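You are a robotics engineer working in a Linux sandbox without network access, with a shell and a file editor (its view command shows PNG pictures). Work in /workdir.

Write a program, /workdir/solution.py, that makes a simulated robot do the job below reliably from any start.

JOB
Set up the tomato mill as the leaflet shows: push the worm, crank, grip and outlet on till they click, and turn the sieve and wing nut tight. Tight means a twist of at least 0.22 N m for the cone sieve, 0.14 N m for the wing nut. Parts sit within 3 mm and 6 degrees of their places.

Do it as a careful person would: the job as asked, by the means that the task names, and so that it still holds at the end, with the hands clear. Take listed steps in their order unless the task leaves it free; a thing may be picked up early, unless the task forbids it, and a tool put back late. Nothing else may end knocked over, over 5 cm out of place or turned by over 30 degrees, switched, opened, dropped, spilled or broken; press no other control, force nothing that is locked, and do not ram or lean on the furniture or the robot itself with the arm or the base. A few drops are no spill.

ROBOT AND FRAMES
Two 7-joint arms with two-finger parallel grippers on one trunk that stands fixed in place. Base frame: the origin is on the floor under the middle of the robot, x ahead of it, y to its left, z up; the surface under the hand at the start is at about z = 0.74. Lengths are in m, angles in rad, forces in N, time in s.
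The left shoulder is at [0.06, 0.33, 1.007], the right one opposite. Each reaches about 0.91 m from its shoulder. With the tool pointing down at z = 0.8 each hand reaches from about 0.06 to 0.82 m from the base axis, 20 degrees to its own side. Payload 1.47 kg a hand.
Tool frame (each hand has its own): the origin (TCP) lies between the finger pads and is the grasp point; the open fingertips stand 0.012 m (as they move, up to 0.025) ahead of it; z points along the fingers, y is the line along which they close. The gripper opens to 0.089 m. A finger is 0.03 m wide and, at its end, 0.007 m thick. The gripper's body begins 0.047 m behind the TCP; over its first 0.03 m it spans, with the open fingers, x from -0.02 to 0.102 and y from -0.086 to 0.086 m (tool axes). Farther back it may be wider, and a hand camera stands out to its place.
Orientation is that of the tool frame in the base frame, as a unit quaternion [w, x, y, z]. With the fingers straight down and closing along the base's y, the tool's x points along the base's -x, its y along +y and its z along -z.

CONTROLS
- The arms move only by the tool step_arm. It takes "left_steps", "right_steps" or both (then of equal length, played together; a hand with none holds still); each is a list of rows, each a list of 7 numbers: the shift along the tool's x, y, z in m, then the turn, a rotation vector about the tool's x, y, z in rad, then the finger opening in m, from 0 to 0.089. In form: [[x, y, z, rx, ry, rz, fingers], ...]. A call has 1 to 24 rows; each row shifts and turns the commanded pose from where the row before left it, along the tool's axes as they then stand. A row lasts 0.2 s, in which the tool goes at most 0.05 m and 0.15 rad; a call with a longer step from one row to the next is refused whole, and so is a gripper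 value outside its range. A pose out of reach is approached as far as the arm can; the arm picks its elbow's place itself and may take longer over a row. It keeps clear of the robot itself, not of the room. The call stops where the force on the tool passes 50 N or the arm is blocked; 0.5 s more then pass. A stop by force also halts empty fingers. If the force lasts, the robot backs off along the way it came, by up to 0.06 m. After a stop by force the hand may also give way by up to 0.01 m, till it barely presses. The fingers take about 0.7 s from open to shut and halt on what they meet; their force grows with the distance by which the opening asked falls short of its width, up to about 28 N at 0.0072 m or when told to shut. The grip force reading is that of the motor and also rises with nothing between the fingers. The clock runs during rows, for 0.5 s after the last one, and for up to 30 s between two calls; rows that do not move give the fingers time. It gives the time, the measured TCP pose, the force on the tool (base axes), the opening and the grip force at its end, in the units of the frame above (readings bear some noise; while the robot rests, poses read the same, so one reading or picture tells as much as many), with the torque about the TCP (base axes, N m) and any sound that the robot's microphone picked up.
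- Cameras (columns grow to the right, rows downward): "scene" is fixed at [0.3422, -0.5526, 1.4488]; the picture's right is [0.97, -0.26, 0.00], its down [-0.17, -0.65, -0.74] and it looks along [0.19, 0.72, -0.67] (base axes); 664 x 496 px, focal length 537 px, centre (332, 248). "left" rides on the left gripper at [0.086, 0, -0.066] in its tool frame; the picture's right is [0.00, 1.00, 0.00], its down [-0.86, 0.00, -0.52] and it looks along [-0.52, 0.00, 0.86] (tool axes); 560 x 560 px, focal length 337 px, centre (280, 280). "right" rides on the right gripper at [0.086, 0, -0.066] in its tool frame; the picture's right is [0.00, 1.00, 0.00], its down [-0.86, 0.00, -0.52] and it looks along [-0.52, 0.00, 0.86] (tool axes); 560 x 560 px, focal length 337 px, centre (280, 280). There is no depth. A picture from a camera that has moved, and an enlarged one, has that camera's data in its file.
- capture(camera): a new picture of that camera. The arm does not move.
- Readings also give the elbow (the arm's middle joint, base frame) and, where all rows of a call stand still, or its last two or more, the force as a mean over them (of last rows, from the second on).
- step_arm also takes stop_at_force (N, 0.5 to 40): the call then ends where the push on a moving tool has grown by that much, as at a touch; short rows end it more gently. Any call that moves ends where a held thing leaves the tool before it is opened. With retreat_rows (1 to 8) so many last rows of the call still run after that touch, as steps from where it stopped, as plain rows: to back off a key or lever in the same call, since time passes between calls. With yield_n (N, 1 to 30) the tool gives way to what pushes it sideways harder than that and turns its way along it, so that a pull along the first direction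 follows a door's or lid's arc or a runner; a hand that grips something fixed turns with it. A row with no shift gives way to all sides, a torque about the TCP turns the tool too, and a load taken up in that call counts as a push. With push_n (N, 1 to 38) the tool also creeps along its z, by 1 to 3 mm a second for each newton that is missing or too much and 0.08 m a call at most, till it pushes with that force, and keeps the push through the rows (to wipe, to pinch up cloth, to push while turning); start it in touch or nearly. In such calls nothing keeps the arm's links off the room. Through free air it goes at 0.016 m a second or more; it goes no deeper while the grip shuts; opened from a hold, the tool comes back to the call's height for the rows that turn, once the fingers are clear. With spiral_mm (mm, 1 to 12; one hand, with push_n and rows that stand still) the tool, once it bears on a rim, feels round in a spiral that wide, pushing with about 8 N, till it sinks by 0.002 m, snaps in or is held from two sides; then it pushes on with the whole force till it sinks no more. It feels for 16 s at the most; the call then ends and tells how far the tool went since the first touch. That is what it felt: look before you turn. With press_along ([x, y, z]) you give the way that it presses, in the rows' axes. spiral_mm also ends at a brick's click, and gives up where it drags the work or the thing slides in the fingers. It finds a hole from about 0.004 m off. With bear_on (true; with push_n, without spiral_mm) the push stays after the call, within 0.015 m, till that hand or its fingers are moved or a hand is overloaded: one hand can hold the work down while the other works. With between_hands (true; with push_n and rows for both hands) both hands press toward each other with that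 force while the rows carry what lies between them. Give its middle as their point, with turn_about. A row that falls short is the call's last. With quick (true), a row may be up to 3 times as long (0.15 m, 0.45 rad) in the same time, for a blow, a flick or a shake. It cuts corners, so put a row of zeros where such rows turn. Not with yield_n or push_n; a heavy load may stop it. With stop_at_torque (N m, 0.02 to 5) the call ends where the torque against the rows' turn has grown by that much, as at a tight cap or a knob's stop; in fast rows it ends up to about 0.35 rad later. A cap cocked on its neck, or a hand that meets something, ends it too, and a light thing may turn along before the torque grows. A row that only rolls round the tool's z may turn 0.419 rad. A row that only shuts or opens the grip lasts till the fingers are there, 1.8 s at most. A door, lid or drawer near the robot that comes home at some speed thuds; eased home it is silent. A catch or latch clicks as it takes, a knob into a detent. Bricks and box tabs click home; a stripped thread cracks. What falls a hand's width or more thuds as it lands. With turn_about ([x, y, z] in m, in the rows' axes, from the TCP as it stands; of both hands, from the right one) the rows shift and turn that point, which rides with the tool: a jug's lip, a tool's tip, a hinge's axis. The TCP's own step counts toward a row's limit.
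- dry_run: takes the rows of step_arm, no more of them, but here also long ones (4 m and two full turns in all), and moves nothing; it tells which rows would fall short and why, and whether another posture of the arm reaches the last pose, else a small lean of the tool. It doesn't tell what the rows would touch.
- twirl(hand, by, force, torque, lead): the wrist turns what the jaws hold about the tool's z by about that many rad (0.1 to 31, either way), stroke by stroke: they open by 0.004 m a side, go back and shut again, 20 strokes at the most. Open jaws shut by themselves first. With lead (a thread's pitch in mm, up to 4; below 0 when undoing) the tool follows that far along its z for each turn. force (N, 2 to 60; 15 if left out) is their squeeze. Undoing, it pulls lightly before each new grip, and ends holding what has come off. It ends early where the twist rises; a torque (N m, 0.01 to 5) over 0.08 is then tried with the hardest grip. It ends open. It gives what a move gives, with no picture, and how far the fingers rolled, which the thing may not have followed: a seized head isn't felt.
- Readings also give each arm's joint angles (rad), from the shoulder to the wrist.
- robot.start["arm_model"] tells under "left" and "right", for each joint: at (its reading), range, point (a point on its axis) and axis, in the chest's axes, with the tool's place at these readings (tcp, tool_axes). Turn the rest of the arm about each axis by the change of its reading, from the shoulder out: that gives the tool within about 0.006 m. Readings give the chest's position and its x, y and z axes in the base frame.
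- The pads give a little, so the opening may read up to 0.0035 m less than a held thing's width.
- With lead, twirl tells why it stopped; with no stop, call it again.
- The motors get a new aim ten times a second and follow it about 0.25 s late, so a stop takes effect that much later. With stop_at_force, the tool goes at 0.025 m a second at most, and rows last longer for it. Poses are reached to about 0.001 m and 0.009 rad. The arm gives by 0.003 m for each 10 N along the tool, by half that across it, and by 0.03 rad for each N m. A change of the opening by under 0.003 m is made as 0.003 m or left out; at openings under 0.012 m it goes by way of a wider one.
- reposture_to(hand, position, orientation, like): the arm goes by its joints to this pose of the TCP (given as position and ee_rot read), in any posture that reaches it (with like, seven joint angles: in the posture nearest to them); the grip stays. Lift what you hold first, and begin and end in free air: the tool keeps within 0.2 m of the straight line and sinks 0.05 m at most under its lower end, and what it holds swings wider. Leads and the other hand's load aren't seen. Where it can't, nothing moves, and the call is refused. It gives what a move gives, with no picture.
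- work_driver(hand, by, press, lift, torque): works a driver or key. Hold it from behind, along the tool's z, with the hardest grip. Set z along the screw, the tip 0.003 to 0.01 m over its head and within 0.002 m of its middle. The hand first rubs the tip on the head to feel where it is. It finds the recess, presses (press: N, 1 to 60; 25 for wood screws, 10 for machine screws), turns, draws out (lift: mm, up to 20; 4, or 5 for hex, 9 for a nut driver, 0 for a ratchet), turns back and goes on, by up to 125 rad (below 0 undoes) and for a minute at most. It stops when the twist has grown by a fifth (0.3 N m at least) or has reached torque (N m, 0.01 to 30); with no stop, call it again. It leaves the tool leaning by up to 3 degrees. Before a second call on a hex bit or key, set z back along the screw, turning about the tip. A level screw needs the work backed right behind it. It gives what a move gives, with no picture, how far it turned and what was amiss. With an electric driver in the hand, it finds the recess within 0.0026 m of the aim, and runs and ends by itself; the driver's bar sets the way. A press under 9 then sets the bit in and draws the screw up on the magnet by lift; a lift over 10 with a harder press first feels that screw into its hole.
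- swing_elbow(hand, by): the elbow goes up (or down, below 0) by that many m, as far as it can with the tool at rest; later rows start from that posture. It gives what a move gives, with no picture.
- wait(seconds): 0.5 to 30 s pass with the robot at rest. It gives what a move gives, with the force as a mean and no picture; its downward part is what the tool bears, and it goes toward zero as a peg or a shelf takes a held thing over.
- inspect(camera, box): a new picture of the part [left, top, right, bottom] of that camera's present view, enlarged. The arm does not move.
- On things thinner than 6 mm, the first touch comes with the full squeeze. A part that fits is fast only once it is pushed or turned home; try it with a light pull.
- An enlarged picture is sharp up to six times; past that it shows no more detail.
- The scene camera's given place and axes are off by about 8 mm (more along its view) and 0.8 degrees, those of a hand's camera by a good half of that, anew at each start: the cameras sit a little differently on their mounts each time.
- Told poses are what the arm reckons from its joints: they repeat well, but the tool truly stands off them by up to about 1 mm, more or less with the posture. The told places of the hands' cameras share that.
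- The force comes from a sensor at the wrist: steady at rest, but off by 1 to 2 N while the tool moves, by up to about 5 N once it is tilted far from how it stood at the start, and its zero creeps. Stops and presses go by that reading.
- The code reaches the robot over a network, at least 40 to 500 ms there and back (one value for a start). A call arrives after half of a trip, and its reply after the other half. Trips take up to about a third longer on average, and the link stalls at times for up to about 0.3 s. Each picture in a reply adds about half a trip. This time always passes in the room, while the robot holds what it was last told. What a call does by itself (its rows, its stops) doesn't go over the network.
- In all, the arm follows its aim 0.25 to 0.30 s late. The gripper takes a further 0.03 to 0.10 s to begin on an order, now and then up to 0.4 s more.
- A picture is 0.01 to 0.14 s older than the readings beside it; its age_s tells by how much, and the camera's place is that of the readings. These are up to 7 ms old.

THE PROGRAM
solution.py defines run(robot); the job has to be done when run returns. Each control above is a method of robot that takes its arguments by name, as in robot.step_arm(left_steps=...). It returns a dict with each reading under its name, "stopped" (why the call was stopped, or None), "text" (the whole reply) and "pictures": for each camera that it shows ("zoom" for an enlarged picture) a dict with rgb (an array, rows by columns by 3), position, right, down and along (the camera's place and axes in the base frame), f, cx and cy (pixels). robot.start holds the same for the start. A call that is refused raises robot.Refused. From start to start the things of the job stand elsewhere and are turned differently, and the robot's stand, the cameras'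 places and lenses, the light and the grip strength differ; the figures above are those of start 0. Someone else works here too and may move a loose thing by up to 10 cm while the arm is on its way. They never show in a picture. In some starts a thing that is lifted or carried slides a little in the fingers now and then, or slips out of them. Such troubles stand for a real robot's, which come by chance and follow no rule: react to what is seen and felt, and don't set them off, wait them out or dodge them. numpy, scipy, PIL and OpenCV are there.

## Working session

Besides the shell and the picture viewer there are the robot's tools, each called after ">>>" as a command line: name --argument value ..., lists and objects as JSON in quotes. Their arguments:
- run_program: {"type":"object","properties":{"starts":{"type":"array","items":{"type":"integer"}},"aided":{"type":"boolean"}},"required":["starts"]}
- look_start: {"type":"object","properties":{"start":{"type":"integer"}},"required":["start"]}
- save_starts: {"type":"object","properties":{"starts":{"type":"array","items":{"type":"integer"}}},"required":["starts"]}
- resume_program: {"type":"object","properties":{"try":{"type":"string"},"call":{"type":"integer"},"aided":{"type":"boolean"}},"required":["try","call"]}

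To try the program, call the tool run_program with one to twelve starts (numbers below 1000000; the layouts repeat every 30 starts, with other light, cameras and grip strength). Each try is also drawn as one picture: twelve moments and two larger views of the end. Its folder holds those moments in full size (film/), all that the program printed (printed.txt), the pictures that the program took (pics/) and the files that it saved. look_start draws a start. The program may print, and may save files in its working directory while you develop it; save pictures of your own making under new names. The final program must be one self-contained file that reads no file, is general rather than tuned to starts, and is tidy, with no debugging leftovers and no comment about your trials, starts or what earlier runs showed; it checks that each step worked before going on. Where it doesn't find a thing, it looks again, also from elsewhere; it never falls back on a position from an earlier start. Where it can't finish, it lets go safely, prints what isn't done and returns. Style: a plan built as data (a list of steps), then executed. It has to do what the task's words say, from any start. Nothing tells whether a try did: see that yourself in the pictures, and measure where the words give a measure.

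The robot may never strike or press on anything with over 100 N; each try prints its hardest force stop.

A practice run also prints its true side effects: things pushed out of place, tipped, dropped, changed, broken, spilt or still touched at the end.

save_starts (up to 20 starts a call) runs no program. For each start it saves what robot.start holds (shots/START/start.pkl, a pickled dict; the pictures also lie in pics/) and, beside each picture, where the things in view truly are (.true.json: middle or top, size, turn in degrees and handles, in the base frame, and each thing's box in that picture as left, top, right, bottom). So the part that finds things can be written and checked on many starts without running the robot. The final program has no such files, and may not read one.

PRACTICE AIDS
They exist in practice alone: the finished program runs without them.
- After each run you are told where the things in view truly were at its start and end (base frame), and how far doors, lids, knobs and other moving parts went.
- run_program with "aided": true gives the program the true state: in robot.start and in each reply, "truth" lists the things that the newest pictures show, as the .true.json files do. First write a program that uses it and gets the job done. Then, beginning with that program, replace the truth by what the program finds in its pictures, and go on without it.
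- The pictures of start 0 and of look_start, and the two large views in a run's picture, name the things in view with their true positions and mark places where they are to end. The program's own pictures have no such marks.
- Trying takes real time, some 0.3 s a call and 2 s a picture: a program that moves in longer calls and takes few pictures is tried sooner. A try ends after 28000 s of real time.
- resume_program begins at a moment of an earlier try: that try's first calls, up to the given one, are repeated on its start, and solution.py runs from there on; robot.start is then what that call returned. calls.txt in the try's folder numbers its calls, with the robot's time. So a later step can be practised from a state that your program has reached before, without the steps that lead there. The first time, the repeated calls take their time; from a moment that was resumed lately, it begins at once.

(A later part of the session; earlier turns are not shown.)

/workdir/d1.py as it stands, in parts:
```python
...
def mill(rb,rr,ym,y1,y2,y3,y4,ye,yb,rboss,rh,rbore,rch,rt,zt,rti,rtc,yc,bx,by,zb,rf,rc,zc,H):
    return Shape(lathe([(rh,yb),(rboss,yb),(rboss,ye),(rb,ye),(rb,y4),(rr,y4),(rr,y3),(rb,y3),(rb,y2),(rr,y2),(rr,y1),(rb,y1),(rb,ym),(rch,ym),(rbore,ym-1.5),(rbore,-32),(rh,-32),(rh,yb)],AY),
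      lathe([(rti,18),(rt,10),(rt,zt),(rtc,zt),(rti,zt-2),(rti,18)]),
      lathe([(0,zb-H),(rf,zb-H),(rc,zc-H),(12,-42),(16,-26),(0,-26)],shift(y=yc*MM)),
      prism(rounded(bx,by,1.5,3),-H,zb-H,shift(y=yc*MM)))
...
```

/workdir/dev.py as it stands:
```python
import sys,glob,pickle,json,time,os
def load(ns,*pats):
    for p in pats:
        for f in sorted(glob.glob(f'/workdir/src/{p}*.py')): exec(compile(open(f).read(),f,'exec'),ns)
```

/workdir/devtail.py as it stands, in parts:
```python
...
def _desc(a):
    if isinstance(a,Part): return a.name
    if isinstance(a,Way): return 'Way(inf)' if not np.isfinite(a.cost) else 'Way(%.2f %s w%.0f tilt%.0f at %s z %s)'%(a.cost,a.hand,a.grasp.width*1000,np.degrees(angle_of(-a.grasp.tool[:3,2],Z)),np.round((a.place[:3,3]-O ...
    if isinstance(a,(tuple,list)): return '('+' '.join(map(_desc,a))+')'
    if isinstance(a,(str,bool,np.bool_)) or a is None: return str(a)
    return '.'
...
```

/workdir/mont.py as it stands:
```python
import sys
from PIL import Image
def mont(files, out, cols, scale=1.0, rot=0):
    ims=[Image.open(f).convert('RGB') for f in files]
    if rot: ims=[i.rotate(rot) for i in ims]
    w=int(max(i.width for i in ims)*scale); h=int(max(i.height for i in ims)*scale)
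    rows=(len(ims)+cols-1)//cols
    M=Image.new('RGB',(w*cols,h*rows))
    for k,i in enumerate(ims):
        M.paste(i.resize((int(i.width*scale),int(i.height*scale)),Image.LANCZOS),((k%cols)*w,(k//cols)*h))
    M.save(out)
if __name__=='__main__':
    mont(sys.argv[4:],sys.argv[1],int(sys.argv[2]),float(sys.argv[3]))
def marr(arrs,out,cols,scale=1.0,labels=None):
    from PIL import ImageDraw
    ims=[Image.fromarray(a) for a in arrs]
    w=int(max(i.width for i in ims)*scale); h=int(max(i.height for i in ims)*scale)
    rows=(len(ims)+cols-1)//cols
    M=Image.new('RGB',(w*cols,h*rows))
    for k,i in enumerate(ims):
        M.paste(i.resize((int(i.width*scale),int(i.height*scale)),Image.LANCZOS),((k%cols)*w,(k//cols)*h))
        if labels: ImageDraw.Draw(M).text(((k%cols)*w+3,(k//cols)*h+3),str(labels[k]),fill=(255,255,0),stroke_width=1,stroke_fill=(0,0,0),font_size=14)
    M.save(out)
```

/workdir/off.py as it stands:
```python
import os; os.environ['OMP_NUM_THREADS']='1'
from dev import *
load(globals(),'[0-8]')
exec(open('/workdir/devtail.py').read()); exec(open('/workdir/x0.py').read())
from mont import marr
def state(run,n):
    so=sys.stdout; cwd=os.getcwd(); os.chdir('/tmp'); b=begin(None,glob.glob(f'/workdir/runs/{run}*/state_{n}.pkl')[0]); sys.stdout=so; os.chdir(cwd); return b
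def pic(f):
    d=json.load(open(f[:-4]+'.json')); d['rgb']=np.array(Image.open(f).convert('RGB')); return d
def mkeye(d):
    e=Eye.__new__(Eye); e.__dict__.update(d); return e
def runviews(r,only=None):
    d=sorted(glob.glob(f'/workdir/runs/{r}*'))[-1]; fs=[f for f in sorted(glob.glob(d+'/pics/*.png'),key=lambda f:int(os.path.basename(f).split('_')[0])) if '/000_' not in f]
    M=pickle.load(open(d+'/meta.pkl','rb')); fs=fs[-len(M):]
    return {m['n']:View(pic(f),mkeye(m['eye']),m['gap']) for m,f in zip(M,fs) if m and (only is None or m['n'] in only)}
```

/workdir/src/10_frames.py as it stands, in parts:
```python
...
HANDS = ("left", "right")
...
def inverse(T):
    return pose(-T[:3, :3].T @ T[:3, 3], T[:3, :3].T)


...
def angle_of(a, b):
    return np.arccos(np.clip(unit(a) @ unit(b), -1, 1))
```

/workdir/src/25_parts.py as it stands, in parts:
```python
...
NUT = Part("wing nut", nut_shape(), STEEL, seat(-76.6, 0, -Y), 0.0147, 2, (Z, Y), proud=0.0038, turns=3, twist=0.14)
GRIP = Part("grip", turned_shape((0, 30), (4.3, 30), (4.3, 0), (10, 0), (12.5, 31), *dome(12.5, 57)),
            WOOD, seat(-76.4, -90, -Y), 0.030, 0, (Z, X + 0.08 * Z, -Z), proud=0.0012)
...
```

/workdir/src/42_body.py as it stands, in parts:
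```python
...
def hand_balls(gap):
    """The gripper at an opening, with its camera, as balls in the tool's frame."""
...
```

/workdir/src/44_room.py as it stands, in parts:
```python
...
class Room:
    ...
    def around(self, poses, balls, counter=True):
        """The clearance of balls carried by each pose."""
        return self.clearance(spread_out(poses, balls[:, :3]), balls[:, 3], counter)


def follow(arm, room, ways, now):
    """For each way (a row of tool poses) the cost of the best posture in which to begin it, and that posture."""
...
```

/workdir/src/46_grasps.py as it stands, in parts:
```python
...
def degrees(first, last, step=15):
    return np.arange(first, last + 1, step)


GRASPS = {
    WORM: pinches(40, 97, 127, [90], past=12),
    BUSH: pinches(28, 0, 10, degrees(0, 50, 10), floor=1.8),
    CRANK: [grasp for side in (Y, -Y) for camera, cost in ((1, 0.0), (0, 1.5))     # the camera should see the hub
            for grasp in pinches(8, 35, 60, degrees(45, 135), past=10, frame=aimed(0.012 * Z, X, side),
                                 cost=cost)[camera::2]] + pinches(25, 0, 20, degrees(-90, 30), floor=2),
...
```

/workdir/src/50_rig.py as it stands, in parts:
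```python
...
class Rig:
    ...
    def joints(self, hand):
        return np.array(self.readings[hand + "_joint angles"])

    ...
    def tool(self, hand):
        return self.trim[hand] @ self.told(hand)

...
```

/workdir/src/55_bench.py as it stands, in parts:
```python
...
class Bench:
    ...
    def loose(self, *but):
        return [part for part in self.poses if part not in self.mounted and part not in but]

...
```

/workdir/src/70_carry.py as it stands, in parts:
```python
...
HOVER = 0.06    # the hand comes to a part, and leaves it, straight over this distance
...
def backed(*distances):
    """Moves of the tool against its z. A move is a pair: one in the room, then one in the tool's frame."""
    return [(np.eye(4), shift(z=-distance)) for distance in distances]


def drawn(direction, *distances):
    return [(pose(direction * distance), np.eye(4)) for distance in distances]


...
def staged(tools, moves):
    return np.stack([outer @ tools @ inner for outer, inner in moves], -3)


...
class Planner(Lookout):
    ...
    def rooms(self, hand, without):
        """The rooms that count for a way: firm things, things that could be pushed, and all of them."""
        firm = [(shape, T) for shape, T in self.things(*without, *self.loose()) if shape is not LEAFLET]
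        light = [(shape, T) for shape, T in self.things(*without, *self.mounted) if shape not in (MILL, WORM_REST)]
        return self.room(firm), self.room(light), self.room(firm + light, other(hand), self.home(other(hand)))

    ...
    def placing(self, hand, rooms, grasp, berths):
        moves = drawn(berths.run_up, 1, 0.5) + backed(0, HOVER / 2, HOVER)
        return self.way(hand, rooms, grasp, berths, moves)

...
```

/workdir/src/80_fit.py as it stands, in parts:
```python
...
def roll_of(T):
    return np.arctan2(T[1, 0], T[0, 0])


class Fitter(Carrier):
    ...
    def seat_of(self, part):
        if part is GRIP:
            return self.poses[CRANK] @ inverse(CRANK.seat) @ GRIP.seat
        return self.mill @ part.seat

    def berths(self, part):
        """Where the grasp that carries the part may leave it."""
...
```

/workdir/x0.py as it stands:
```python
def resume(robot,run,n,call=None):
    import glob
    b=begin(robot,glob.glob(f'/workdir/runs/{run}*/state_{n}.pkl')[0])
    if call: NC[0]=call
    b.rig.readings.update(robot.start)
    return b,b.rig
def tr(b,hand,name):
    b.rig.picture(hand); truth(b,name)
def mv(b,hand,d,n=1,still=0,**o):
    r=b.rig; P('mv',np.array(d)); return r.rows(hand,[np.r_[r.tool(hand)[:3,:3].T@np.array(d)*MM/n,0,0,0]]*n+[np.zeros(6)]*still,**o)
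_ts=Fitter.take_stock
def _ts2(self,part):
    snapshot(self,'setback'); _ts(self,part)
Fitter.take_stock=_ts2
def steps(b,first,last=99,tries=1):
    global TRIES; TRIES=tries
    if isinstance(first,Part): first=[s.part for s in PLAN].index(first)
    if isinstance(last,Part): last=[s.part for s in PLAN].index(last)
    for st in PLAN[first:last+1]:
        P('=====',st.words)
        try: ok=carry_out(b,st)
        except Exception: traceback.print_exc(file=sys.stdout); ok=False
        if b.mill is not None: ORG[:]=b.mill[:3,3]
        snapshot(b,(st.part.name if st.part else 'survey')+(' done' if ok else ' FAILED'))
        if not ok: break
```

```bash
cd /workdir && ./lg 057_start13 200 | awk '/===== push the grip/{f=1} f' | grep -v "reposture\|wait" | head -75
```

```text
[302] ===== push the grip on till it clicks
[302] > put_on (grip)
[302] < boxed_in (grip) () cpu 6.8
[302] > set_aside (grip . .)
[302] < handling (grip . . ()) (Way(0.55 right w25 tilt75 at [-224. -35. -120.] z [-0.09 0.16 -0.98]) Way(0.93 right w25 tilt75 at [ 0. -78. -90.] z [-0.25 0.26 -0.93])) cpu 0.7
[302] < handling (grip . .) (Way(0.30 left w25 tilt60 at [-192. -159. -130.] z [ 0.87 -0. -0.5 ]) Way(1.90 left w25 tilt60 at [-238. -60. -120.] z [-0.43 0. -0.9 ])) cpu 5.7
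[302] > pick (grip Way(0.30 left w25 tilt60 at [-192. -159. -130.] z [ 0.87 -0. -0.5 ]))
 306 t=596.0 l p=[-241.03 283.32 278.11] F=[-0.3 -0.1 -0.1] M=[ 0.03 -0.06 0. ] g=40.8/0.3 
[310] close_look left grip 0.9 [408.61 -89.21 768.69] moved [1.18 0. ]
[311] < glance (left) False cpu 0.1
[312] < glance (right) False cpu 0.2
 313 t=605.1 l p=[-250.73 -159.87 -58.85] F=[-0.2 0.5 -0.3] M=[-0.03 -0.06 -0.07] g=40.8/0.0 
 314 t=607.8 l {stop_at_force: 5} p=[-209.51 -158.42 -82.83] F=[-0.3 0.5 -0.3] M=[-0.03 -0.07 -0.07] g=40.8/0.1 
 315 t=609.1 l p=[-209.81 -158.32 -83.03] F=[ 0. 0.3 -0.3] M=[-0.01 -0.04 -0.03] g=24.8/27.7 
 316 t=611.7 l {stop_at_force: 8} p=[-209.54 -158.72 -42.73] F=[-0.1 0.4 -0.5] M=[-0.02 -0.07 -0.06] g=24.8/27.8 
[317] load grip 0.8297185376253111 change in tool [ 1.13 -0.04 -0.71 -0.12 0.6 -0.06] middle [-191.31 -158.92 -60.18]
[317] TRUTH crank grip [-190.95 -159.86 -61.22] yaw -179.0 tilt 0 {}
[317] > put_down (left .)
[317] > line_up (left .)
[322] load grip 0.8645907385106619 change in tool [ 0.06 -0.01 -0.08 -0.03 -0.14 0.05] middle [-210.38 -59.77 -93.04]
[322] TRUTH crank grip [-209.95 -60.86 -94.22] yaw -163.0 tilt 85 {}
 323 t=620.3 l p=[-194.47 -60.01 -81.29] F=[ 0.4 0. -0.3] M=[0.01 0.06 0.01] g=24.8/27.9 
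[323] < line_up (left .) . cpu 0.6
[323] > slide (left . . .)
 324 t=623.4 l {stop_at_force: 4} p=[-194.44 -60.02 -98.29] F=[0. 0. 0.5] M=[0.02 0.05 0. ] g=24.8/28.2 STOP | stopped in row 10 (left hand): dF
 325 t=625.2 l {push_n: 2.0, yield_n: 6} p=[-194.34 -60.12 -98.29] F=[-0.3 0.2 2.3] M=[ 0.05 0.09 -0.01] g=24.8/28.1 
[325] < slide (left . . .) True cpu 0.0
 326 t=626.3 l p=[-194.44 -60.12 -99.39] F=[ 0.2 -0.1 0.2] M=[0.02 0.01 0.01] g=36.7/0.2 
 327 t=628.3 l p=[-168.72 -60.27 -45.95] F=[ 0.4 -0.2 -0.3] M=[0.04 0.07 0. ] g=36.7/0.0 
[328] close_look left grip 0.9 [390.37 13.26 752.32] moved [3.77 4.63]
[328] < set_aside (grip . .) True cpu 9.5
[328] < handling (grip . . ()) (Way(0.42 right w25 tilt75 at [-238. -57. -118.] z [-0.26 -0.01 -0.97]) Way(0.90 right w25 tilt75 at [ 0. -78. -90.] z [-0.25 0.26 -0.93])) cpu 0.3
[328] > pick (grip Way(0.42 right w25 tilt75 at [-238. -57. -118.] z [-0.26 -0.01 -0.97]))
 332 t=635.5 r p=[-246.46 -332.95 258.02] F=[ 0.1 -0.5 0.1] M=[ 0. -0.02 -0.08] g=40.4/0.1 
[336] close_look right grip 0.9 [389.93 13.14 752.33] moved [1.04 1.93]
[337] < glance (right) False cpu 0.1
[339] close_look left sieve 0.62 [651.75 280.51 794.78] moved [0.54 0. ]
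[339] < glance (left) False cpu 0.3
 340 t=644.2 r p=[-183.47 -54.67 -53.43] F=[ 0.2 -0.1 0.4] M=[0.04 0.03 0.01] g=40.4/0.1 
 341 t=646.9 r {stop_at_force: 5} p=[-194.79 -56.14 -101.25] F=[-0.4 -0.2 0.4] M=[ 0.04 -0.04 0.01] g=40.4/0.0 
 342 t=648.2 r p=[-194.38 -55.14 -101.35] F=[-0.2 -0.3 0.5] M=[ 0.05 -0.02 0.01] g=24.4/28.1 
 343 t=650.8 r {stop_at_force: 8} p=[-195.06 -55.65 -61.55] F=[-0.1 -0.4 -0.1] M=[ 0.08 0. -0.01] g=24.4/28.0 
[344] load grip 0.8394388568260218 change in tool [-0. 0.09 -1.08 0.29 1.85 -0.06] middle [-210.35 -56.16 -77.13]
[344] TRUTH crank grip [-209.95 -56.86 -77.22] yaw 91.0 tilt 90 {}
[344] > line_up (right .)
[344] > put_down (right .)
[344] > line_up (right .)
[344] > line_up (right .)
[347] load grip 0.843711954174964 change in tool [-0.02 0.07 0.01 0.28 0.03 0.08] middle [-210.31 -54.78 -79.62]
[347] TRUTH crank grip [-209.95 -55.86 -80.22] yaw 102.0 tilt 88 {}
 348 t=655.6 r p=[-194.47 -55.3 -68.12] F=[-0.4 -0.5 0.3] M=[ 0.1 -0.05 0. ] g=24.4/27.6 
[348] < line_up (right .) . cpu 0.4
[348] > slide (right . . .)
 349 t=660.1 r {stop_at_force: 4} p=[-194.02 -55.38 -101.02] F=[-0.2 -0.4 0.4] M=[ 0.08 -0.01 0.01] g=24.4/28.1 STOP | stopped in row 18 (right hand): dF
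 350 t=661.9 r {push_n: 2.7, yield_n: 6} p=[-193.92 -55.28 -101.02] F=[-0.8 -0.8 2.8] M=[0.02 0.03 0.01] g=24.4/28.1 
[350] < slide (right . . .) True cpu 0.0
 351 t=663.0 r p=[-193.82 -55.18 -102.02] F=[-0.2 0. 0.6] M=[ 0.01 -0.02 0.02] g=36.4/0.1 
 352 t=664.8 r p=[-182.5 -55.41 -42.71] F=[ 0.1 -0.4 0.1] M=[0.06 0.02 0. ] g=36.4/0.0 
[353] close_look right grip 0.91 [390.1 15.24 751.58] moved [1.56 3.16]
push the grip on till it clicks: the grip would not go on as it sat in the fingers
[353] SNAPSHOT setback real 966s cpu 117s
[353] > put_on (grip)
[353] < boxed_in (grip) () cpu 7.2
[353] < handling (grip . . ()) (Way(0.28 right w25 tilt75 at [-238. -55. -121.] z [-0.17 -0.02 -0.99]) Way(0.82 right w25 tilt75 at [ 0. -78. -90.] z [-0.25 0.26 -0.93])) cpu 0.3
[353] > pick (grip Way(0.28 right w25 tilt75 at [-238. -55. -121.] z [-0.17 -0.02 -0.99]))
 356 t=676.5 r p=[-186.08 -52.74 -41.97] F=[-0.2 -0.5 0.5] M=[ 0.08 -0.02 0. ] g=41.3/0.0 
[357] close_look right grip 0.88 [390.22 15.44 751.75] moved [0.38 0.47]
[358] < glance (right) False cpu 0.1
[360] close_look left sieve 0.62 [651.78 280.52 794.76] moved [0.52 0. ]
[361] close_look left grip 0.84 [389.93 15.68 751.92] moved [0.2 1.54]
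[361] < glance (left) False cpu 0.5
 362 t=679.8 r p=[-186.69 -52.64 -53.01] F=[-0.1 -0.6 0.2] M=[ 0.1 0. -0.01] g=41.3/0.0 
 363 t=682.5 r {stop_at_force: 5} p=[-195.56 -54.48 -100.12] F=[ 0.5 -0.3 0.3] M=[0.07 0.09 0.01] g=41.3/0.0 
 364 t=683.9 r p=[-195.46 -54.58 -100.12] F=[ 0.6 -0.3 0.4] M=[0.06 0.1 0.01] g=24.4/27.8 
 365 t=686.4 r {stop_at_force: 8} p=[-196.09 -53.92 -60.02] F=[ 0. -0.6 -0.2] M=[ 0.12 0.02 -0.01] g=24.4/27.5 
```

```bash
cd /workdir && for s in 4 5 6 7 8 9 10 11 12 13 14 15; do echo "## $s"; grep -A1 "on mill crank" runs/057_start$s/log.txt | grep -v "^--" | tail -2 | cut -c1-170; done
```

```text
## 4
[190] on mill crank 0.76 76 [-0.13 -0.16  0.1 ] tilt 0.9 roll 3.7 middle [  2.8  -82.07 -44.4 ]
[190] TRUTH mill crank [  0.71 -82.44 -44.45] yaw 0.0 tilt 90 {}
## 5
[203] on mill crank 0.77 48 [-0.38 -0.35 -0.32] tilt 0.2 roll -2.9 middle [ -2.46 -81.1  -44.49]
[203] TRUTH mill crank [ -1.65 -81.07 -44.7 ] yaw 180.0 tilt 90 {}
## 6
[173] on mill crank 0.67 193 [ 0.48 -0.17 -0.14] tilt 0.3 roll 0.4 middle [  0.23 -81.32 -45.39]
[173] TRUTH mill crank [ -0.15 -80.86 -44.32] yaw 0.0 tilt 90 {}
## 7
[237] on mill crank 0.71 224 [ 0.42  0.73 -0.18] tilt 0.5 roll -0.9 middle [ -0.14 -81.35 -45.28]
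[237] TRUTH mill crank [ -0.29 -80.76 -44.77] yaw 180.0 tilt 90 {}
## 8
[207] on mill crank 0.72 209 [ 0.16  0.39 -0.77] tilt 0.4 roll 0.5 middle [  0.89 -80.76 -45.04]
[207] TRUTH mill crank [ -0.82 -81.26 -44.88] yaw 1.0 tilt 90 {}
## 9
[240] on mill crank 0.73 210 [ 0.58 -0.33 -0.39] tilt 0.4 roll -1.1 middle [ -0.9  -81.12 -45.46]
[240] TRUTH mill crank [ -1.   -82.39 -44.53] yaw 180.0 tilt 90 {}
## 10
[193] on mill crank 0.76 70 [-0.14 -0.    0.26] tilt 0.1 roll -0.1 middle [ -0.03 -81.61 -44.84]
[193] TRUTH mill crank [  0.67 -81.51 -44.76] yaw 179.0 tilt 90 {}
## 11
[174] on mill crank 0.76 99 [-0.81 -0.71 -0.17] tilt 0.2 roll -0.1 middle [ -0.7  -81.23 -44.14]
[174] TRUTH mill crank [ -0.77 -80.69 -45.06] yaw 178.0 tilt 90 {}
## 12
[241] on mill crank 0.68 214 [0.24 0.65 0.12] tilt 0.2 roll 0.8 middle [  1.41 -81.53 -45.17]
[241] TRUTH mill crank [  0.94 -80.69 -44.43] yaw 0.0 tilt 90 {}
## 13
[196] on mill crank 0.69 217 [-0.12  0.05  0.12] tilt 0.1 roll 0.2 middle [  0.21 -81.51 -44.83]
[196] TRUTH mill crank [  0.05 -81.86 -45.22] yaw 172.0 tilt 90 {}
## 14
[211] on mill crank 0.65 192 [ 0.34  0.25 -0.38] tilt 0.4 roll 0.2 middle [  0.48 -81.2  -45.18]
[211] TRUTH mill crank [ -0.3  -81.04 -44.66] yaw 1.0 tilt 90 {}
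## 15
[202] on mill crank 0.76 56 [-0.5  -0.16 -0.4 ] tilt 0.4 roll 3.9 middle [  2.99 -81.18 -44.24]
[202] TRUTH mill crank [  7.22 -82.45 -43.66] yaw 0.0 tilt 90 {}
```

```bash
cd /workdir && cat src/42_body.py src/44_room.py src/27_hand.py; cat > t30.py <<'E'
from off import *
from off import _desc
np.set_printoptions(precision=1,suppress=True,linewidth=220)
for run,n in (('057_start13',353),('057_start4',528)):
    b=state(run,n); part=GRIP; berths=b.berths(part)
    print(run,'nut roll',np.degrees(roll_of(inverse(b.seat_of(NUT))@b.poses[NUT])))
    for hand in ('right',):
        firm,light,whole=b.rooms(hand,(part,))
        for g in GRASPS[part]:
            tilt=np.degrees(angle_of(-g.tool[:3,2],Z))
            moves=drawn(berths.run_up, 1, 0.5) + backed(0, HOVER / 2, HOVER)
            tools=staged(berths.poses@g.tool,moves)
            c=firm.around(tools,hand_balls(g.opening)).min(1)*1000
            phi=np.degrees(np.arctan2(tools[:,0,0,2],-tools[:,0,2,2])); o=np.argsort(phi); o=o[np.abs(phi[o])<80]
            if tilt>40: print('%3.0f'%tilt,c[o],_desc(b.placing(hand,(firm,light,whole),g,berths))[:12])
    print(phi[o])
E
python t30.py
```

```text
# The left arm as strings of balls: link, then (x, y, z, radius) in mm from the shoulder with all joints
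# at zero. The right arm is its mirror image.
ARM_BALLS = (
    (0, ((0, 0, -220, 56), (0, 0, 0, 56))),
    (1, ((0, -70, 0, 52), (0, -92, 85, 40), (0, -5, 185, 52))),
    (2, ((0, 0, 205, 50), (52, 0, 293, 54))),
    (3, ((52, 40, 293, 48), (52, 88, 293, 48), (-25, 90, 370, 44), (-25, 0, 385, 46), (-25, 0, 470, 43))),
    (4, ((-25, 8, 490, 42), (-25, 88, 560, 30), (-25, 78, 635, 42))),
    (5, ((-25, 40, 635, 42), (-25, 0, 635, 44), (-101, 0, 632, 48), (-101, 0, 725, 39))),
)
WRIST = (0, 0, -0.26, 0.06)     # one ball round it, in the tool's frame
TRUNK = (-0.11, 0), 0.06        # the upright column that the robot keeps its arms out of, and its radius


def beads(knots):
    """Balls in m, strung closely through the given (x, y, z, radius) knots in mm."""
    knots = np.array(knots, float)
    runs = [np.linspace(a, b, int(np.linalg.norm((b - a)[:3]) / min(a[3], b[3])) + 1, endpoint=False)
            for a, b in zip(knots, knots[1:])]
    return np.concatenate(runs + [knots[-1:]]) * MM


@functools.lru_cache(maxsize=None)
def hand_balls(gap):
    """The gripper at an opening, with its camera, as balls in the tool's frame."""
    y, z = gap / 2 / MM, fingertip(gap) / MM
    knee = np.interp(gap, (0, 0.04, OPEN), (45, 62, 80)), np.interp(gap, (0, 0.04, OPEN), (-46, -52, -70))
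    strings = [((33, 0, -115, 7), (81, 0, -83, 7)), ((86, 0, -82, 21),)]
    for s in (1, -1):
        strings += [((x, s * (y + 3.5), z - 4, 4.2), (x, s * (y + 3.5), z - 38, 4.2)) for x in (-12, 12)]
        strings += [((-8, s * (y + 3.5), z - 4, 4), (8, s * (y + 3.5), z - 4, 4)),
                    ((0, s * (y + 7.5), z - 15, 7.5), (0, s * (y + 7.5), z - 40, 7.5)),
                    ((-7, s * (y + 12), z - 48, 10), (7, s * (y + 12), z - 48, 10)),
                    ((-12, s * (y + 11), z - 67, 9), (12, s * (y + 11), z - 67, 9)),
                    ((0, s * (y + 14), z - 52, 11), (0, s * knee[0], knee[1], 11), (0, s * 40, -90, 11)),
                    ((0, s * 32, -67, 24), (0, s * 24, -100, 32), (0, s * 16, -135, 36)),
                    ((0, s * 10, -67, 23),), ((0, s * 42, -160, 14),),
                    ((-40, s * 9, -89, 15), (-40, s * 9, -107, 15))]
    return np.concatenate([beads(knots) for knots in strings])


def spread_out(T, points):
    """The points carried by each of many poses."""
    return points @ np.swapaxes(T[..., :3, :3], -1, -2) + T[..., None, :3, 3]


def crowding(clearance, ample):
    """The cost of a clearance: none when it is ample, endless when nothing is left of it."""
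    return np.where(clearance > 0, np.maximum(1 - clearance / ample, 0) ** 2, np.inf)


class Arm(Chain):
    """An arm with its bulk, and a stock of postures over the counter from which to solve for others."""

    def __init__(self, hand, model, chest):
        super().__init__(model, chest)
        mirror = (1, 1 if hand == "left" else -1, 1)
        upright = self.links(np.zeros(7))[0]
        balls = [(link, apply(inverse(upright[link]), self.points[0] + ball[:3] * mirror), ball[3])
                 for link, knots in ARM_BALLS for ball in beads(knots)]
        self.outer = slice(sum(link == 0 for link, _, _ in balls) + 1, len(balls))
        balls += [(6, apply(self.tool, ball[:3]), ball[3]) for ball in hand_balls(OPEN) if ball[3] > 0.02]
        self.link, self.centres, self.radii = (np.array(column) for column in zip(*balls))
        self.pairs = np.nonzero(self.link[:, None] + 3 <= self.link)
        q = np.random.default_rng(0).uniform((-2.6, -1.7, -2.6, 0.3, -2.4, -0.6, 0), (2.6, 1.7, 2.6, 2.9, 2.4, 2.8, 0),
                                             (60000, 7))
        tool = self.tcp(q)
        x, y, z = tool[:, :3, 3].T
        useful = (x > 0.1) & (abs(y) < 0.8) & (z > TABLE - 0.05) & (z < TABLE + 0.5) & (tool[:, 2, 2] < 0.3)
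        self.stock, self.stock_tools = q[useful], tool[useful]
        self.index = cKDTree(self.key(self.stock_tools))

    @staticmethod
    def key(tool):
        return np.concatenate([tool[:, :3, 3] - 0.2 * tool[:, :3, 2], 0.25 * tool[:, :3, 2]], 1)

    def postures(self, goals, each=12):
        """Postures that reach the goals, and the number of the goal for each."""
        near = self.index.query(self.key(goals), each)[1].ravel()
        goal = np.repeat(np.arange(len(goals)), each)
        q, tool = self.stock[near], self.stock_tools[near]
        roll = np.arctan2(*[(tool[:, :3, k] * goals[goal, :3, 0]).sum(1) for k in (1, 0)])
        q[:, 6] = roll * np.sign(self.axes[6] @ self.tool[:3, 2])
        q, reached = self.solve(goals[goal], q, 8)
        backwards = np.cos(q[:, 0]) + np.cos(q[:, 2]) < 0
        q[backwards, :3] = q[backwards, :3] * (1, -1, 1) + (np.pi, 0, np.pi)
        q[:, ::2] = (q[:, ::2] + np.pi) % (2 * np.pi) - np.pi
        good = reached & (self.slack(q) > 0.1)
        return q[good], goal[good]

    def bulk(self, q):
        """The centres of the arm's balls in each posture."""
        T = self.links(q)[:, self.link]
        return (T[..., :3, :3] @ self.centres[:, :, None])[..., 0] + T[..., :3, 3]

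    def clearance(self, q, room):
        """How far each posture's links are from the room and from each other."""
        centres = self.bulk(q)
        first, second = self.pairs
        own = np.linalg.norm(centres[:, first] - centres[:, second], axis=2) - self.radii[first] - self.radii[second]
        trunk = np.linalg.norm(centres[..., :2] - TRUNK[0], axis=2) - self.radii - TRUNK[1]
        return np.minimum(np.c_[own, trunk].min(1), room.clearance(centres[:, self.outer], self.radii[self.outer]) - 0.005)

    def strain(self, q):
        """The cost of postures near a joint's end or near a stretched or folded arm."""
        J = self.jacobian(q)[1]
        agility = np.sqrt(np.maximum(np.linalg.eigvalsh(J @ J.transpose(0, 2, 1))[:, 0], 0))
        return crowding(self.slack(q) - 0.1, 0.35) + 2 * crowding(agility - 0.03, 0.06)


# ---------------------------------------------------------------- keeping clear

# What stands round the bolted mill, as boxes in mm in its frame.
SURROUNDINGS = MM * np.array([
    [(-2000, 480, -900), (2000, 900, 2000)],    # side wall
    [(390, -2000, -900), (900, 2000, 2000)],    # back wall
    [(-130, -350, -130), (100, -250, -105)],    # foot of the stave rack
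    [(-121, -328, -130), (75, -260, -12)],      # its staves
    [(-260, -900, -130), (-160, -234, -95)],    # small parts of the grape press
    [(-125, -900, -130), (140, -410, -30)],     # its tray
    [(-30, -600, -130), (60, -500, 200)],       # its spindle
    [(115, -900, -130), (330, -290, 140)],      # its leaflet
])
WORKTOP = MM * np.array([(-305, -240), (200, 470)])
FAR = 0.04


def bounds(points):
    return np.float32([points.min(0), points.max(0)])


class Room:
    """What one arm must keep clear of: counter, surroundings, things as (shape, pose), and balls."""

    def __init__(self, mill, floor, things, balls=()):
        self.mill, self.floor, self.balls = mill, floor, balls
        self.boxes = np.float32(SURROUNDINGS + mill[:3, 3])
        self.things = [(shape, inverse(T), bounds(apply(T, shape.corners))) for shape, T in things]

    def clearance(self, centres, radii, counter=True):
        """The least clearance in each row of balls, up to FAR. Large balls stand for rougher shapes."""
        radii = np.broadcast_to(np.float32(radii + 0.2 * np.maximum(radii - 0.008, 0)), centres.shape[:-1]).ravel()
        points = centres.reshape(-1, 3)
        columns = np.ascontiguousarray(points.T, np.float32)
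        free = np.minimum(columns[2] - radii - (self.floor if counter else 0), FAR)

        def outside(box):
            return np.sqrt(sum(np.maximum(np.maximum(low - column, column - high), 0) ** 2
                               for column, low, high in zip(columns, *box))) - radii

        for box in self.boxes:
            free = np.minimum(free, outside(box))
        for shape, to_shape, box in self.things:
            near = np.flatnonzero(outside(box) < free)
            free[near] = np.minimum(free[near], shape.distance(apply(to_shape, points[near])) - radii[near])
        if len(self.balls):
            near = np.flatnonzero(outside(bounds(self.balls[:, :3])) - 0.08 < free)
            distance = (cdist(points[near], self.balls[:, :3]) - self.balls[:, 3]).min(1)
            free[near] = np.minimum(free[near], distance - radii[near] - 0.015)
        return free.reshape(centres.shape[:-1]).min(-1, initial=FAR)

    def apart_from_things(self, balls):
        return min((shape.distance(apply(to_shape, balls[:, :3])) - balls[:, 3]).min() for shape, to_shape, _ in self.things)

    def around(self, poses, balls, counter=True):
        """The clearance of balls carried by each pose."""
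        return self.clearance(spread_out(poses, balls[:, :3]), balls[:, 3], counter)


def follow(arm, room, ways, now):
    """For each way (a row of tool poses) the cost of the best posture in which to begin it, and that posture."""
    costs, best = np.full(len(ways), np.inf), np.zeros((len(ways), 7))
    if not len(ways):
        return costs, best
    first, way = arm.postures(ways[:, 0])
    habit = 0.03 * ((first - now) ** 2) @ (0.5, 1, 0.5, 1, 1, 1, 0.3) + 0.02 * first ** 2 @ (1, 3, 1, 0, 2, 0, 0)
    q, worst = first, np.zeros(len(first))
    for k in range(ways.shape[1]):
        q, reached = arm.solve(ways[way, k], q, 4)
        worst = np.maximum(worst, arm.strain(q) + 2 * crowding(arm.clearance(q, room), 0.035))
        alive = reached & np.isfinite(worst)
        first, way, habit, q, worst = (values[alive] for values in (first, way, habit, q, worst))
    order = np.argsort(-(habit + worst))
    costs[way[order]], best[way[order]] = (habit + worst)[order], first[order]
    return costs, best


def shortest(lengths):
    """The length and the nodes of the shortest path from node 0 to node 1."""
    reached, before = dijkstra(lengths, indices=1, return_predecessors=True)
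    path = [0]
    while before[path[-1]] >= 0:
        path.append(before[path[-1]])
    return reached[0], path


def route(arm, room, start, goal, balls, laden, rng):
    """Postures through which the joints can go straight from start to goal; None if there are none.

    The balls ride with the tool. A laden hand stays low and over the counter where it can.
    """
    ends = np.array([start, goal])
    end_tools = arm.tcp(ends)

    def clearance(q):
        return np.stack([arm.clearance(q, room) + 0.01, room.around(arm.tcp(q), balls)], 1)

    at_ends = np.minimum(clearance(ends) - 0.001, 0.7 * clearance(ends))

    def free(q):
        away = np.linalg.norm(q[:, None] - ends, axis=2)[..., None]
        return (clearance(q) > np.minimum(ample, (at_ends + ample * np.maximum(away - 0.1, 0)).min(1))).all(1)

    def toll(q):
        x, _, z = (arm.tcp(q)[:, :3, 3] - room.mill[:3, 3]).T
        risk = 20 * np.maximum(WORKTOP[0, 0] + 0.05 - x, 0) + 6 * np.maximum(z - 0.05, 0)
        return np.mean(risk if laden else 6 * np.maximum(0.05 - z, 0))

    def search(nodes, neighbours):
        """The best path found over the nodes. Only the legs of paths that promise most are tried."""
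        nodes = np.concatenate([ends, nodes])
        lengths = np.linalg.norm((nodes[:, None] - nodes) * (0.7, 1, 0.7, 1, 0.7, 0.7, 0.3), axis=2) + 0.3
        far = np.argsort(np.argsort(lengths)) > neighbours
        lengths[far & far.T] = np.inf
        proven = np.full_like(lengths, np.inf)
        for tried in range(2 * len(nodes) + 30):
            hope, path = shortest(lengths)
            cost, safe_path = shortest(proven)
            if cost <= hope * (1.001 + (tried / 50) ** 2):
                break
            a, b = next(leg for leg in zip(path, path[1:]) if not np.isfinite(proven[leg]))
            q = np.linspace(nodes[a], nodes[b], int(lengths[a, b] / 0.04))[1:-1]
            clear = free(q[::5]).all() and free(q).all()
            length = lengths[a, b] * (1 + toll(q)) if clear else np.inf
            lengths[a, b] = lengths[b, a] = proven[a, b] = proven[b, a] = length
        return nodes[safe_path[1:]] if np.isfinite(cost) else None

    exits = np.repeat(ends, 3, 0)
    outward = unit([way for tool in end_tools for way in (Z, -tool[:3, 2], Z - X)])
    for _ in range(5):
        tools = arm.tcp(exits[-6:])
        tools[:, :3, 3] += 0.055 * outward
        exits = np.concatenate([exits, arm.solve(tools, exits[-6:], 4)[0]])
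    for count, neighbours, ample in ((40, 100, 0.02), (150, 10, 0.015), (400, 10, 0.01), (800, 12, 0.005)):
        base = rng.choice([0, 1, 0.5, 0.3, 0.7], count, p=[0.3, 0.3, 0.2, 0.1, 0.1])[:, None] * (goal - start) + start
        size = rng.uniform(0.2, min(1 + count / 150, 2.5), (count, 1))
        tools = arm.tcp(base)
        tools[:, :3, 3] += size * (rng.normal((-0.03, 0, 0.1), 0.07, (count, 3)) - 0.05 * tools[:, :3, 2])
        nodes = arm.solve(tools, base, 6)[0] + size * rng.normal(0, 0.07 + count / 8000, (count, 7))
        nodes = np.concatenate([exits[6:], nodes])
        path = search(nodes[(arm.slack(nodes) > 0.15) & np.isfinite(arm.strain(nodes)) & free(nodes)], neighbours)
        if path is not None:
            shorter = search(path[:-1], len(path)) if len(path) > 2 else None
            return path if shorter is None else shorter
    return None


# ---------------------------------------------------------------- the gripper and its camera

CAMERA = aimed((0.0864, 0, -0.0667), (-0.517, 0, 0.856), Y)
OPEN = 0.089


def fingertip(gap):
    """How far the fingertips stand ahead of the TCP; they swing on 55 mm links."""
    return np.sqrt(0.055 ** 2 - (gap / 2 - 0.009) ** 2) - 0.03004


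@functools.lru_cache(maxsize=None)
def fingers(gap):
    """Pads, plates and ribs of both fingers in the tool's frame."""
    solids = []
    for side in (1, -1):
        tip = aimed((0, side * gap / 2, fingertip(gap)), side * Y, -side * X)
        solids += [prism(rounded(14.75, 19, 3) - (0, 20.75), 0.2, 2.2, tip),
                   prism(rounded(16, 20, 4) - (0, 20.55), 2.2, 7.1, tip),
                   prism(rounded(8.2, 22, 5.8) - (0, 31), 7.1, 14, tip)]
    return Shape(*solids)


@functools.lru_cache(maxsize=None)
def knuckles(gap):
    """The rest of the gripper that its camera sees, drawn generously."""
    y, z = gap / 2 / MM, fingertip(gap) / MM
    return Shape(prism(rounded(24, 86, 8), -100, -45),
                 *[prism(rounded(17, 14, 3) + (0, side * (y + 13)), -50, z - 38) for side in (1, -1)],
                 *[prism(rounded(12, 24, 3) + (0, side * (y + 20)), -50, z - 46) for side in (1, -1)])


057_start13 nut roll 51.1827586654583
 45 [-23.6  -30.56 -28.55 -30.75 -23.6  -23.6  -23.6  -30.79 -41.6  -41.6  -41.6 ] Way(inf)
 45 [-20.5  -30.56 -28.55 -30.75 -23.19 -16.4  -23.5  -30.79 -41.6  -41.6  -41.6 ] Way(inf)
 60 [-23.6 -23.6 -23.6 -23.6 -23.6 -23.6 -23.6 -23.6 -23.6 -23.6 -23.6] Way(inf)
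 60 [-14.99 -10.34 -10.35 -10.35  -7.05  -4.91  -7.25 -10.38 -14.39 -14.81 -15.59] Way(inf)
 70 [-23.6 -23.6 -23.6 -23.6 -23.6 -23.6 -23.6 -23.6 -23.6 -23.6 -23.6] Way(inf)
 70 [-14.07   8.23   5.77   7.06   7.16  -2.39  -1.49   6.87   5.6    5.59 -14.7 ] Way(2.27 rig
 75 [-23.6 -23.6 -23.6 -23.6 -23.6 -23.6 -23.6 -23.6 -23.6 -23.6 -23.6] Way(inf)
 75 [-13.83   8.72  15.22  12.57   1.95  -8.37  -5.33  10.88  14.52   8.02 -14.46] Way(0.82 rig
 82 [-15.59 -21.34 -21.35 -21.35 -18.63 -16.01 -18.79 -21.38 -21.38 -21.38 -21.39] Way(inf)
 82 [-13.74   8.9    8.59   3.16 -13.09 -18.03 -12.22  -0.09  12.36   8.19 -14.37] Way(inf)
 90 [-13.99  -6.51  -8.98  -7.94 -11.77 -13.94 -14.16 -12.48  -9.02  -9.02 -14.62] Way(inf)
 90 [-13.99   8.41  -0.21  -7.94 -22.44 -22.7  -23.21 -12.48   5.4    7.72 -14.62] Way(inf)
[-74.78 -59.78 -44.78 -29.78 -14.78   0.22  15.22  30.22  45.22  60.22  75.22]
057_start4 nut roll 44.85212015693591
 45 [-23.6  -30.12 -25.65 -30.18 -23.6  -23.6  -25.78 -34.84 -41.6  -41.6  -41.6 ] Way(inf)
 45 [-18.01 -30.12 -25.65 -30.18 -20.76 -16.87 -25.78 -34.84 -41.6  -41.6  -41.6 ] Way(inf)
 60 [-23.6 -23.6 -23.6 -23.6 -23.6 -23.6 -23.6 -23.6 -23.6 -23.6 -23.6] Way(inf)
 60 [-10.74 -10.15 -10.31 -10.31  -5.73  -5.12  -8.63 -10.42 -15.03 -15.03 -20.81] Way(inf)
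 70 [-23.6 -23.6 -23.6 -23.6 -23.6 -23.6 -23.6 -23.6 -23.6 -23.6 -23.6] Way(inf)
 70 [ -9.61   9.15   6.63   8.6    7.16  -2.89  -1.21   5.91   5.54   1.58 -20.12] Way(1.47 rig
 75 [-22.49 -23.6  -23.6  -23.6  -23.6  -23.6  -23.6  -23.6  -23.6  -23.6  -23.6 ] Way(inf)
 75 [ -9.32  12.58  15.36  12.82   1.65  -7.78  -5.31  11.49  13.95   1.98 -19.94] Way(0.56 rig
 82 [-11.52 -20.53 -21.3  -21.32 -17.37 -16.   -19.93 -21.4  -21.42 -21.43 -21.44] Way(inf)
 82 [ -9.2   12.6    9.77   3.54 -12.94 -18.12 -12.25   0.69  13.97   2.14 -19.88] Way(0.25 rig
 90 [ -9.51  -5.01  -8.93  -7.44 -12.38 -15.14 -14.55 -11.21  -9.07  -9.08 -20.06] Way(inf)
 90 [ -9.51  10.09   1.24  -7.44 -22.07 -22.7  -21.75 -11.21   7.96   1.71 -20.06] Way(0.34 rig
[-71.26 -56.26 -41.26 -26.26 -11.26   3.74  18.74  33.74  48.74  63.74  78.74]
```

```bash
cd /workdir && cat > t30.py <<'E'
from off import *
from off import _desc
for run,n in (('057_start13',353),('057_start4',528)):
    b=state(run,n); part=GRIP; berths=b.berths(part)
    np.set_printoptions(precision=2,suppress=True,linewidth=220)
    print(run,b.mill[:2,3],{p.name:np.round((b.poses[p][:2,3]-b.mill[:2,3])*1000).tolist() for p in b.loose()})
    for hand in HANDS:
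        firm,light,whole=b.rooms(hand,(part,))
        for g in GRASPS[part][-5::2]:
            tilt=np.degrees(angle_of(-g.tool[:3,2],Z))
            moves=drawn(berths.run_up, 1, 0.5) + backed(0, HOVER / 2, HOVER)
            tools=staged(berths.poses@g.tool,moves)
            phi=np.degrees(np.arctan2(tools[:,0,0,2],-tools[:,0,2,2])); o=np.argsort(phi); o=o[np.abs(phi[o])<65]; tools=tools[o]
            print(hand,'%3.0f'%tilt,'light',light.around(tools,hand_balls(g.opening),counter=False).min(1)*1000,'reach',follow(b.rig.arms[hand],whole,tools,b.rig.joints(hand))[0])
    print(phi[o])
E
python t30.py; ./lg 057_start4 200 | awk '/===== push the grip/{f=1} f' | grep -v "reposture\|wait" | grep -v "^ [0-9]* t=" | grep -v "glance\|close_look\|TRUTH\|boxed" | head -70
```

```text
057_start13 [0.6  0.07] {'hopper': [-178.0, 342.0], 'outlet': [-71.0, -2.0], 'pusher': [-128.0, -159.0], 'sieve': [52.0, 211.0], 'dish': [-22.0, 365.0], 'cup': [-247.0, 201.0], 'grip': [-238.0, -55.0]}
left  75 light [-34.05   4.62  17.17  20.38  22.05  20.3   -4.07 -26.04 -37.54] reach [ inf  inf  inf  inf  inf 0.44 0.26  inf  inf]
left  82 light [-38.89   2.87  30.45  32.78  34.72  25.73   4.34 -26.84 -37.12] reach [ inf  inf  inf  inf 1.42 0.21 0.23  inf  inf]
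left  90 light [-40.46   2.67  40.    40.    40.    24.93   4.39 -26.9  -36.98] reach [ inf  inf  inf  inf 0.52 0.48 0.25  inf  inf]
right  75 light [-34.05   4.62  17.17  20.38  22.05  20.3   -4.07 -26.04 -37.54] reach [ inf  inf  inf 0.39 0.04 0.07 0.45  inf  inf]
right  82 light [-38.89   2.87  30.45  32.78  34.72  25.73   4.34 -26.84 -37.12] reach [ inf  inf  inf 0.25 0.06 0.08 0.51  inf  inf]
right  90 light [-40.46   2.67  40.    40.    40.    24.93   4.39 -26.9  -36.98] reach [ inf  inf  inf 0.64 0.32 0.38 0.17  inf  inf]
[-59.78 -44.78 -29.78 -14.78   0.22  15.22  30.22  45.22  60.22]
057_start4 [0.55 0.02] {'hopper': [-228.0, 404.0], 'outlet': [17.0, 246.0], 'cup': [55.0, 153.0], 'pusher': [-126.0, 23.0], 'sieve': [-70.0, 237.0], 'dish': [-68.0, 387.0], 'grip': [-208.0, -81.0]}
left  75 light [18.51 16.31 18.13 20.96 21.84 19.84 15.66 14.46 14.45] reach [ inf  inf  inf  inf  inf 0.54 0.36 1.41 1.45]
left  82 light [27.01 30.07 30.94 33.48 34.49 32.06 29.58 27.82 27.81] reach [ inf  inf  inf  inf 0.97 0.29 0.34 0.65 0.55]
left  90 light [ 0.9  40.   40.   40.   40.   40.   40.   31.48 19.8 ] reach [ inf  inf  inf  inf 0.62 0.59 0.32 0.53 0.55]
right  75 light [18.51 16.31 18.13 20.96 21.84 19.84 15.66 14.46 14.45] reach [ inf  inf 1.91 0.13 0.03 0.26 0.52 0.78 1.25]
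right  82 light [27.01 30.07 30.94 33.48 34.49 32.06 29.58 27.82 27.81] reach [ inf  inf 0.38 0.05 0.09 0.32 0.58 0.25 0.61]
right  90 light [ 0.9  40.   40.   40.   40.   40.   40.   31.48 19.8 ] reach [ inf  inf 0.74 0.05 0.43 0.46 0.36 0.27 0.53]
[-56.26 -41.26 -26.26 -11.26   3.74  18.74  33.74  48.74  63.74]
[283] ===== push the grip on till it clicks
[283] > put_on (grip)
[283] > set_aside (grip . .)
[283] < handling (grip . . ()) (Way(0.49 right w25 tilt82 at [-215. -106. -119.] z [-0.05 0.03 -1. ]) Way(0.25 right w25 tilt82 at [ 6. -78. -90.] z [ 0.74 0.14 -0.65])) cpu 2.4
[283] < handling (grip . .) (Way(0.25 right w25 tilt45 at [-147. 142. -130.] z [ 0.68 0.18 -0.71]) Way(1.19 right w25 tilt45 at [-215. -106. -119.] z [-0.56 0.32 -0.76])) cpu 7.1
[283] > pick (grip Way(0.25 right w25 tilt45 at [-147. 142. -130.] z [ 0.68 0.18 -0.71]))
[295] load grip 0.8362363770548968 change in tool [-0.69 0.19 0.54 0.55 1.81 0.16] middle [-145.57 141.91 -61.03]
[295] > put_down (right .)
[295] > line_up (right .)
[301] load grip 0.8787194215134729 change in tool [-0.36 -0.03 0.09 -0.19 0.37 -0.29] middle [-190.06 -118.48 -93.57]
[303] < line_up (right .) . cpu 0.9
[303] > slide (right . . .)
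[305] < slide (right . . .) True cpu 0.0
[308] < set_aside (grip . .) True cpu 13.2
[308] < handling (grip . . ()) (Way(0.38 right w25 tilt82 at [-214. -110. -118.] z [-0.1 0.03 -0.99]) Way(0.38 right w25 tilt82 at [ 6. -78. -90.] z [ 0.74 0.14 -0.65])) cpu 0.5
[308] > pick (grip Way(0.38 right w25 tilt82 at [-214. -110. -118.] z [-0.1 0.03 -0.99]))
[321] load grip 0.8065809343622052 change in tool [ 0.32 -0.22 -0.11 -0.34 -0.31 0.17] middle [-189.34 -123.06 -77.21]
[321] > line_up (right .)
[327] load grip 0.8266442091264099 change in tool [-0.06 -0.08 0.05 -0.27 -0.24 -0.09] middle [ 6.38 -145.76 -90.43]
[328] < line_up (right .) . cpu 0.7
[328] > slide (right . . . True True)
[331] < slide (right . . . True True) False cpu 0.0
[332] > line_up (right .)
[335] load grip 0.8093629863837448 change in tool [-0.17 -0.06 0.02 -0.19 0.36 -0.18] middle [ 6.12 -146.3 -90.62]
[336] < line_up (right .) . cpu 0.4
[336] > slide (right . . . True True)
[339] < slide (right . . . True True) False cpu 0.0
[340] > put_down (right .)
[340] > line_up (right .)
[340] > line_up (right .)
[346] load grip 0.815437571271763 change in tool [-0.26 -0.09 0.1 -0.33 0.36 0. ] middle [-189.2 -122.51 -78. ]
[347] < line_up (right .) . cpu 0.7
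[347] > slide (right . . .)
[349] < slide (right . . .) True cpu 0.0
push the grip on till it clicks: the grip would not go on as it sat in the fingers
[352] SNAPSHOT setback real 930s cpu 96s
[352] > put_on (grip)
[352] < handling (grip . . ()) (Way(0.25 right w25 tilt82 at [-214. -108. -119.] z [-0.06 0.03 -1. ]) Way(0.25 right w25 tilt82 at [ 6. -78. -90.] z [ 0.74 0.14 -0.65])) cpu 0.5
[352] > pick (grip Way(0.25 right w25 tilt82 at [-214. -108. -119.] z [-0.06 0.03 -1. ]))
[364] load grip 0.8070546385053088 change in tool [ 0.44 -0.22 -0.22 -0.33 0.05 -0.1 ] middle [-189.97 -122.82 -77.64]
[364] > line_up (right .)
[370] load grip 0.8228378105302621 change in tool [ 0.24 -0.06 0.42 -0.26 -0.37 0.08] middle [ 6.79 -145.36 -90.84]
[371] < line_up (right .) . cpu 0.5
[371] > slide (right . . . True True)
[374] < slide (right . . . True True) False cpu 0.0
[375] > line_up (right .)
[379] load grip 0.822655173274485 change in tool [ 0.05 -0.07 -0.03 -0.22 -0.11 -0.08] middle [ 7.03 -145.67 -90.28]
[380] < line_up (right .) . cpu 0.4
[380] > slide (right . . . True True)
[383] < slide (right . . . True True) False cpu 0.0
[384] > put_down (right .)
[384] > line_up (right .)
[384] > line_up (right .)
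[389] load grip 0.8101954911913753 change in tool [-0.11 -0.11 0.08 -0.38 0.13 -0.02] middle [-189.13 -121.75 -78.85]
[390] < line_up (right .) . cpu 0.7
[390] > slide (right . . .)
[392] < slide (right . . .) True cpu 0.0
push the grip on till it clicks: the grip would not go on as it sat in the fingers
[395] SNAPSHOT setback real 1030s cpu 99s
[395] > put_on (grip)
[395] < handling (grip . . ()) (Way(0.27 right w25 tilt82 at [-214. -109. -120.] z [-0.05 0.03 -1. ]) Way(0.24 right w25 tilt82 at [ 6. -78. -90.] z [ 0.74 0.14 -0.65])) cpu 0.4
[395] > pick (grip Way(0.27 right w25 tilt82 at [-214. -109. -120.] z [-0.05 0.03 -1. ]))
[407] load grip 0.7960211889916294 change in tool [-0.42 -0.24 -0.34 -0.43 0.26 0.21] middle [-189.64 -122.84 -77.89]
[407] > line_up (right .)
[413] load grip 0.8250444035225726 change in tool [-0.03 -0.07 0.03 -0.25 -0.25 -0.11] middle [ 6.69 -146.07 -90.02]
[414] < line_up (right .) . cpu 0.4
[414] > slide (right . . . True True)
[417] < slide (right . . . True True) False cpu 0.0
[418] > line_up (right .)
[422] load grip 0.8192363500741517 change in tool [ 0.01 -0.07 0.03 -0.26 -0.07 -0.09] middle [ 6.26 -145.78 -90.39]
```

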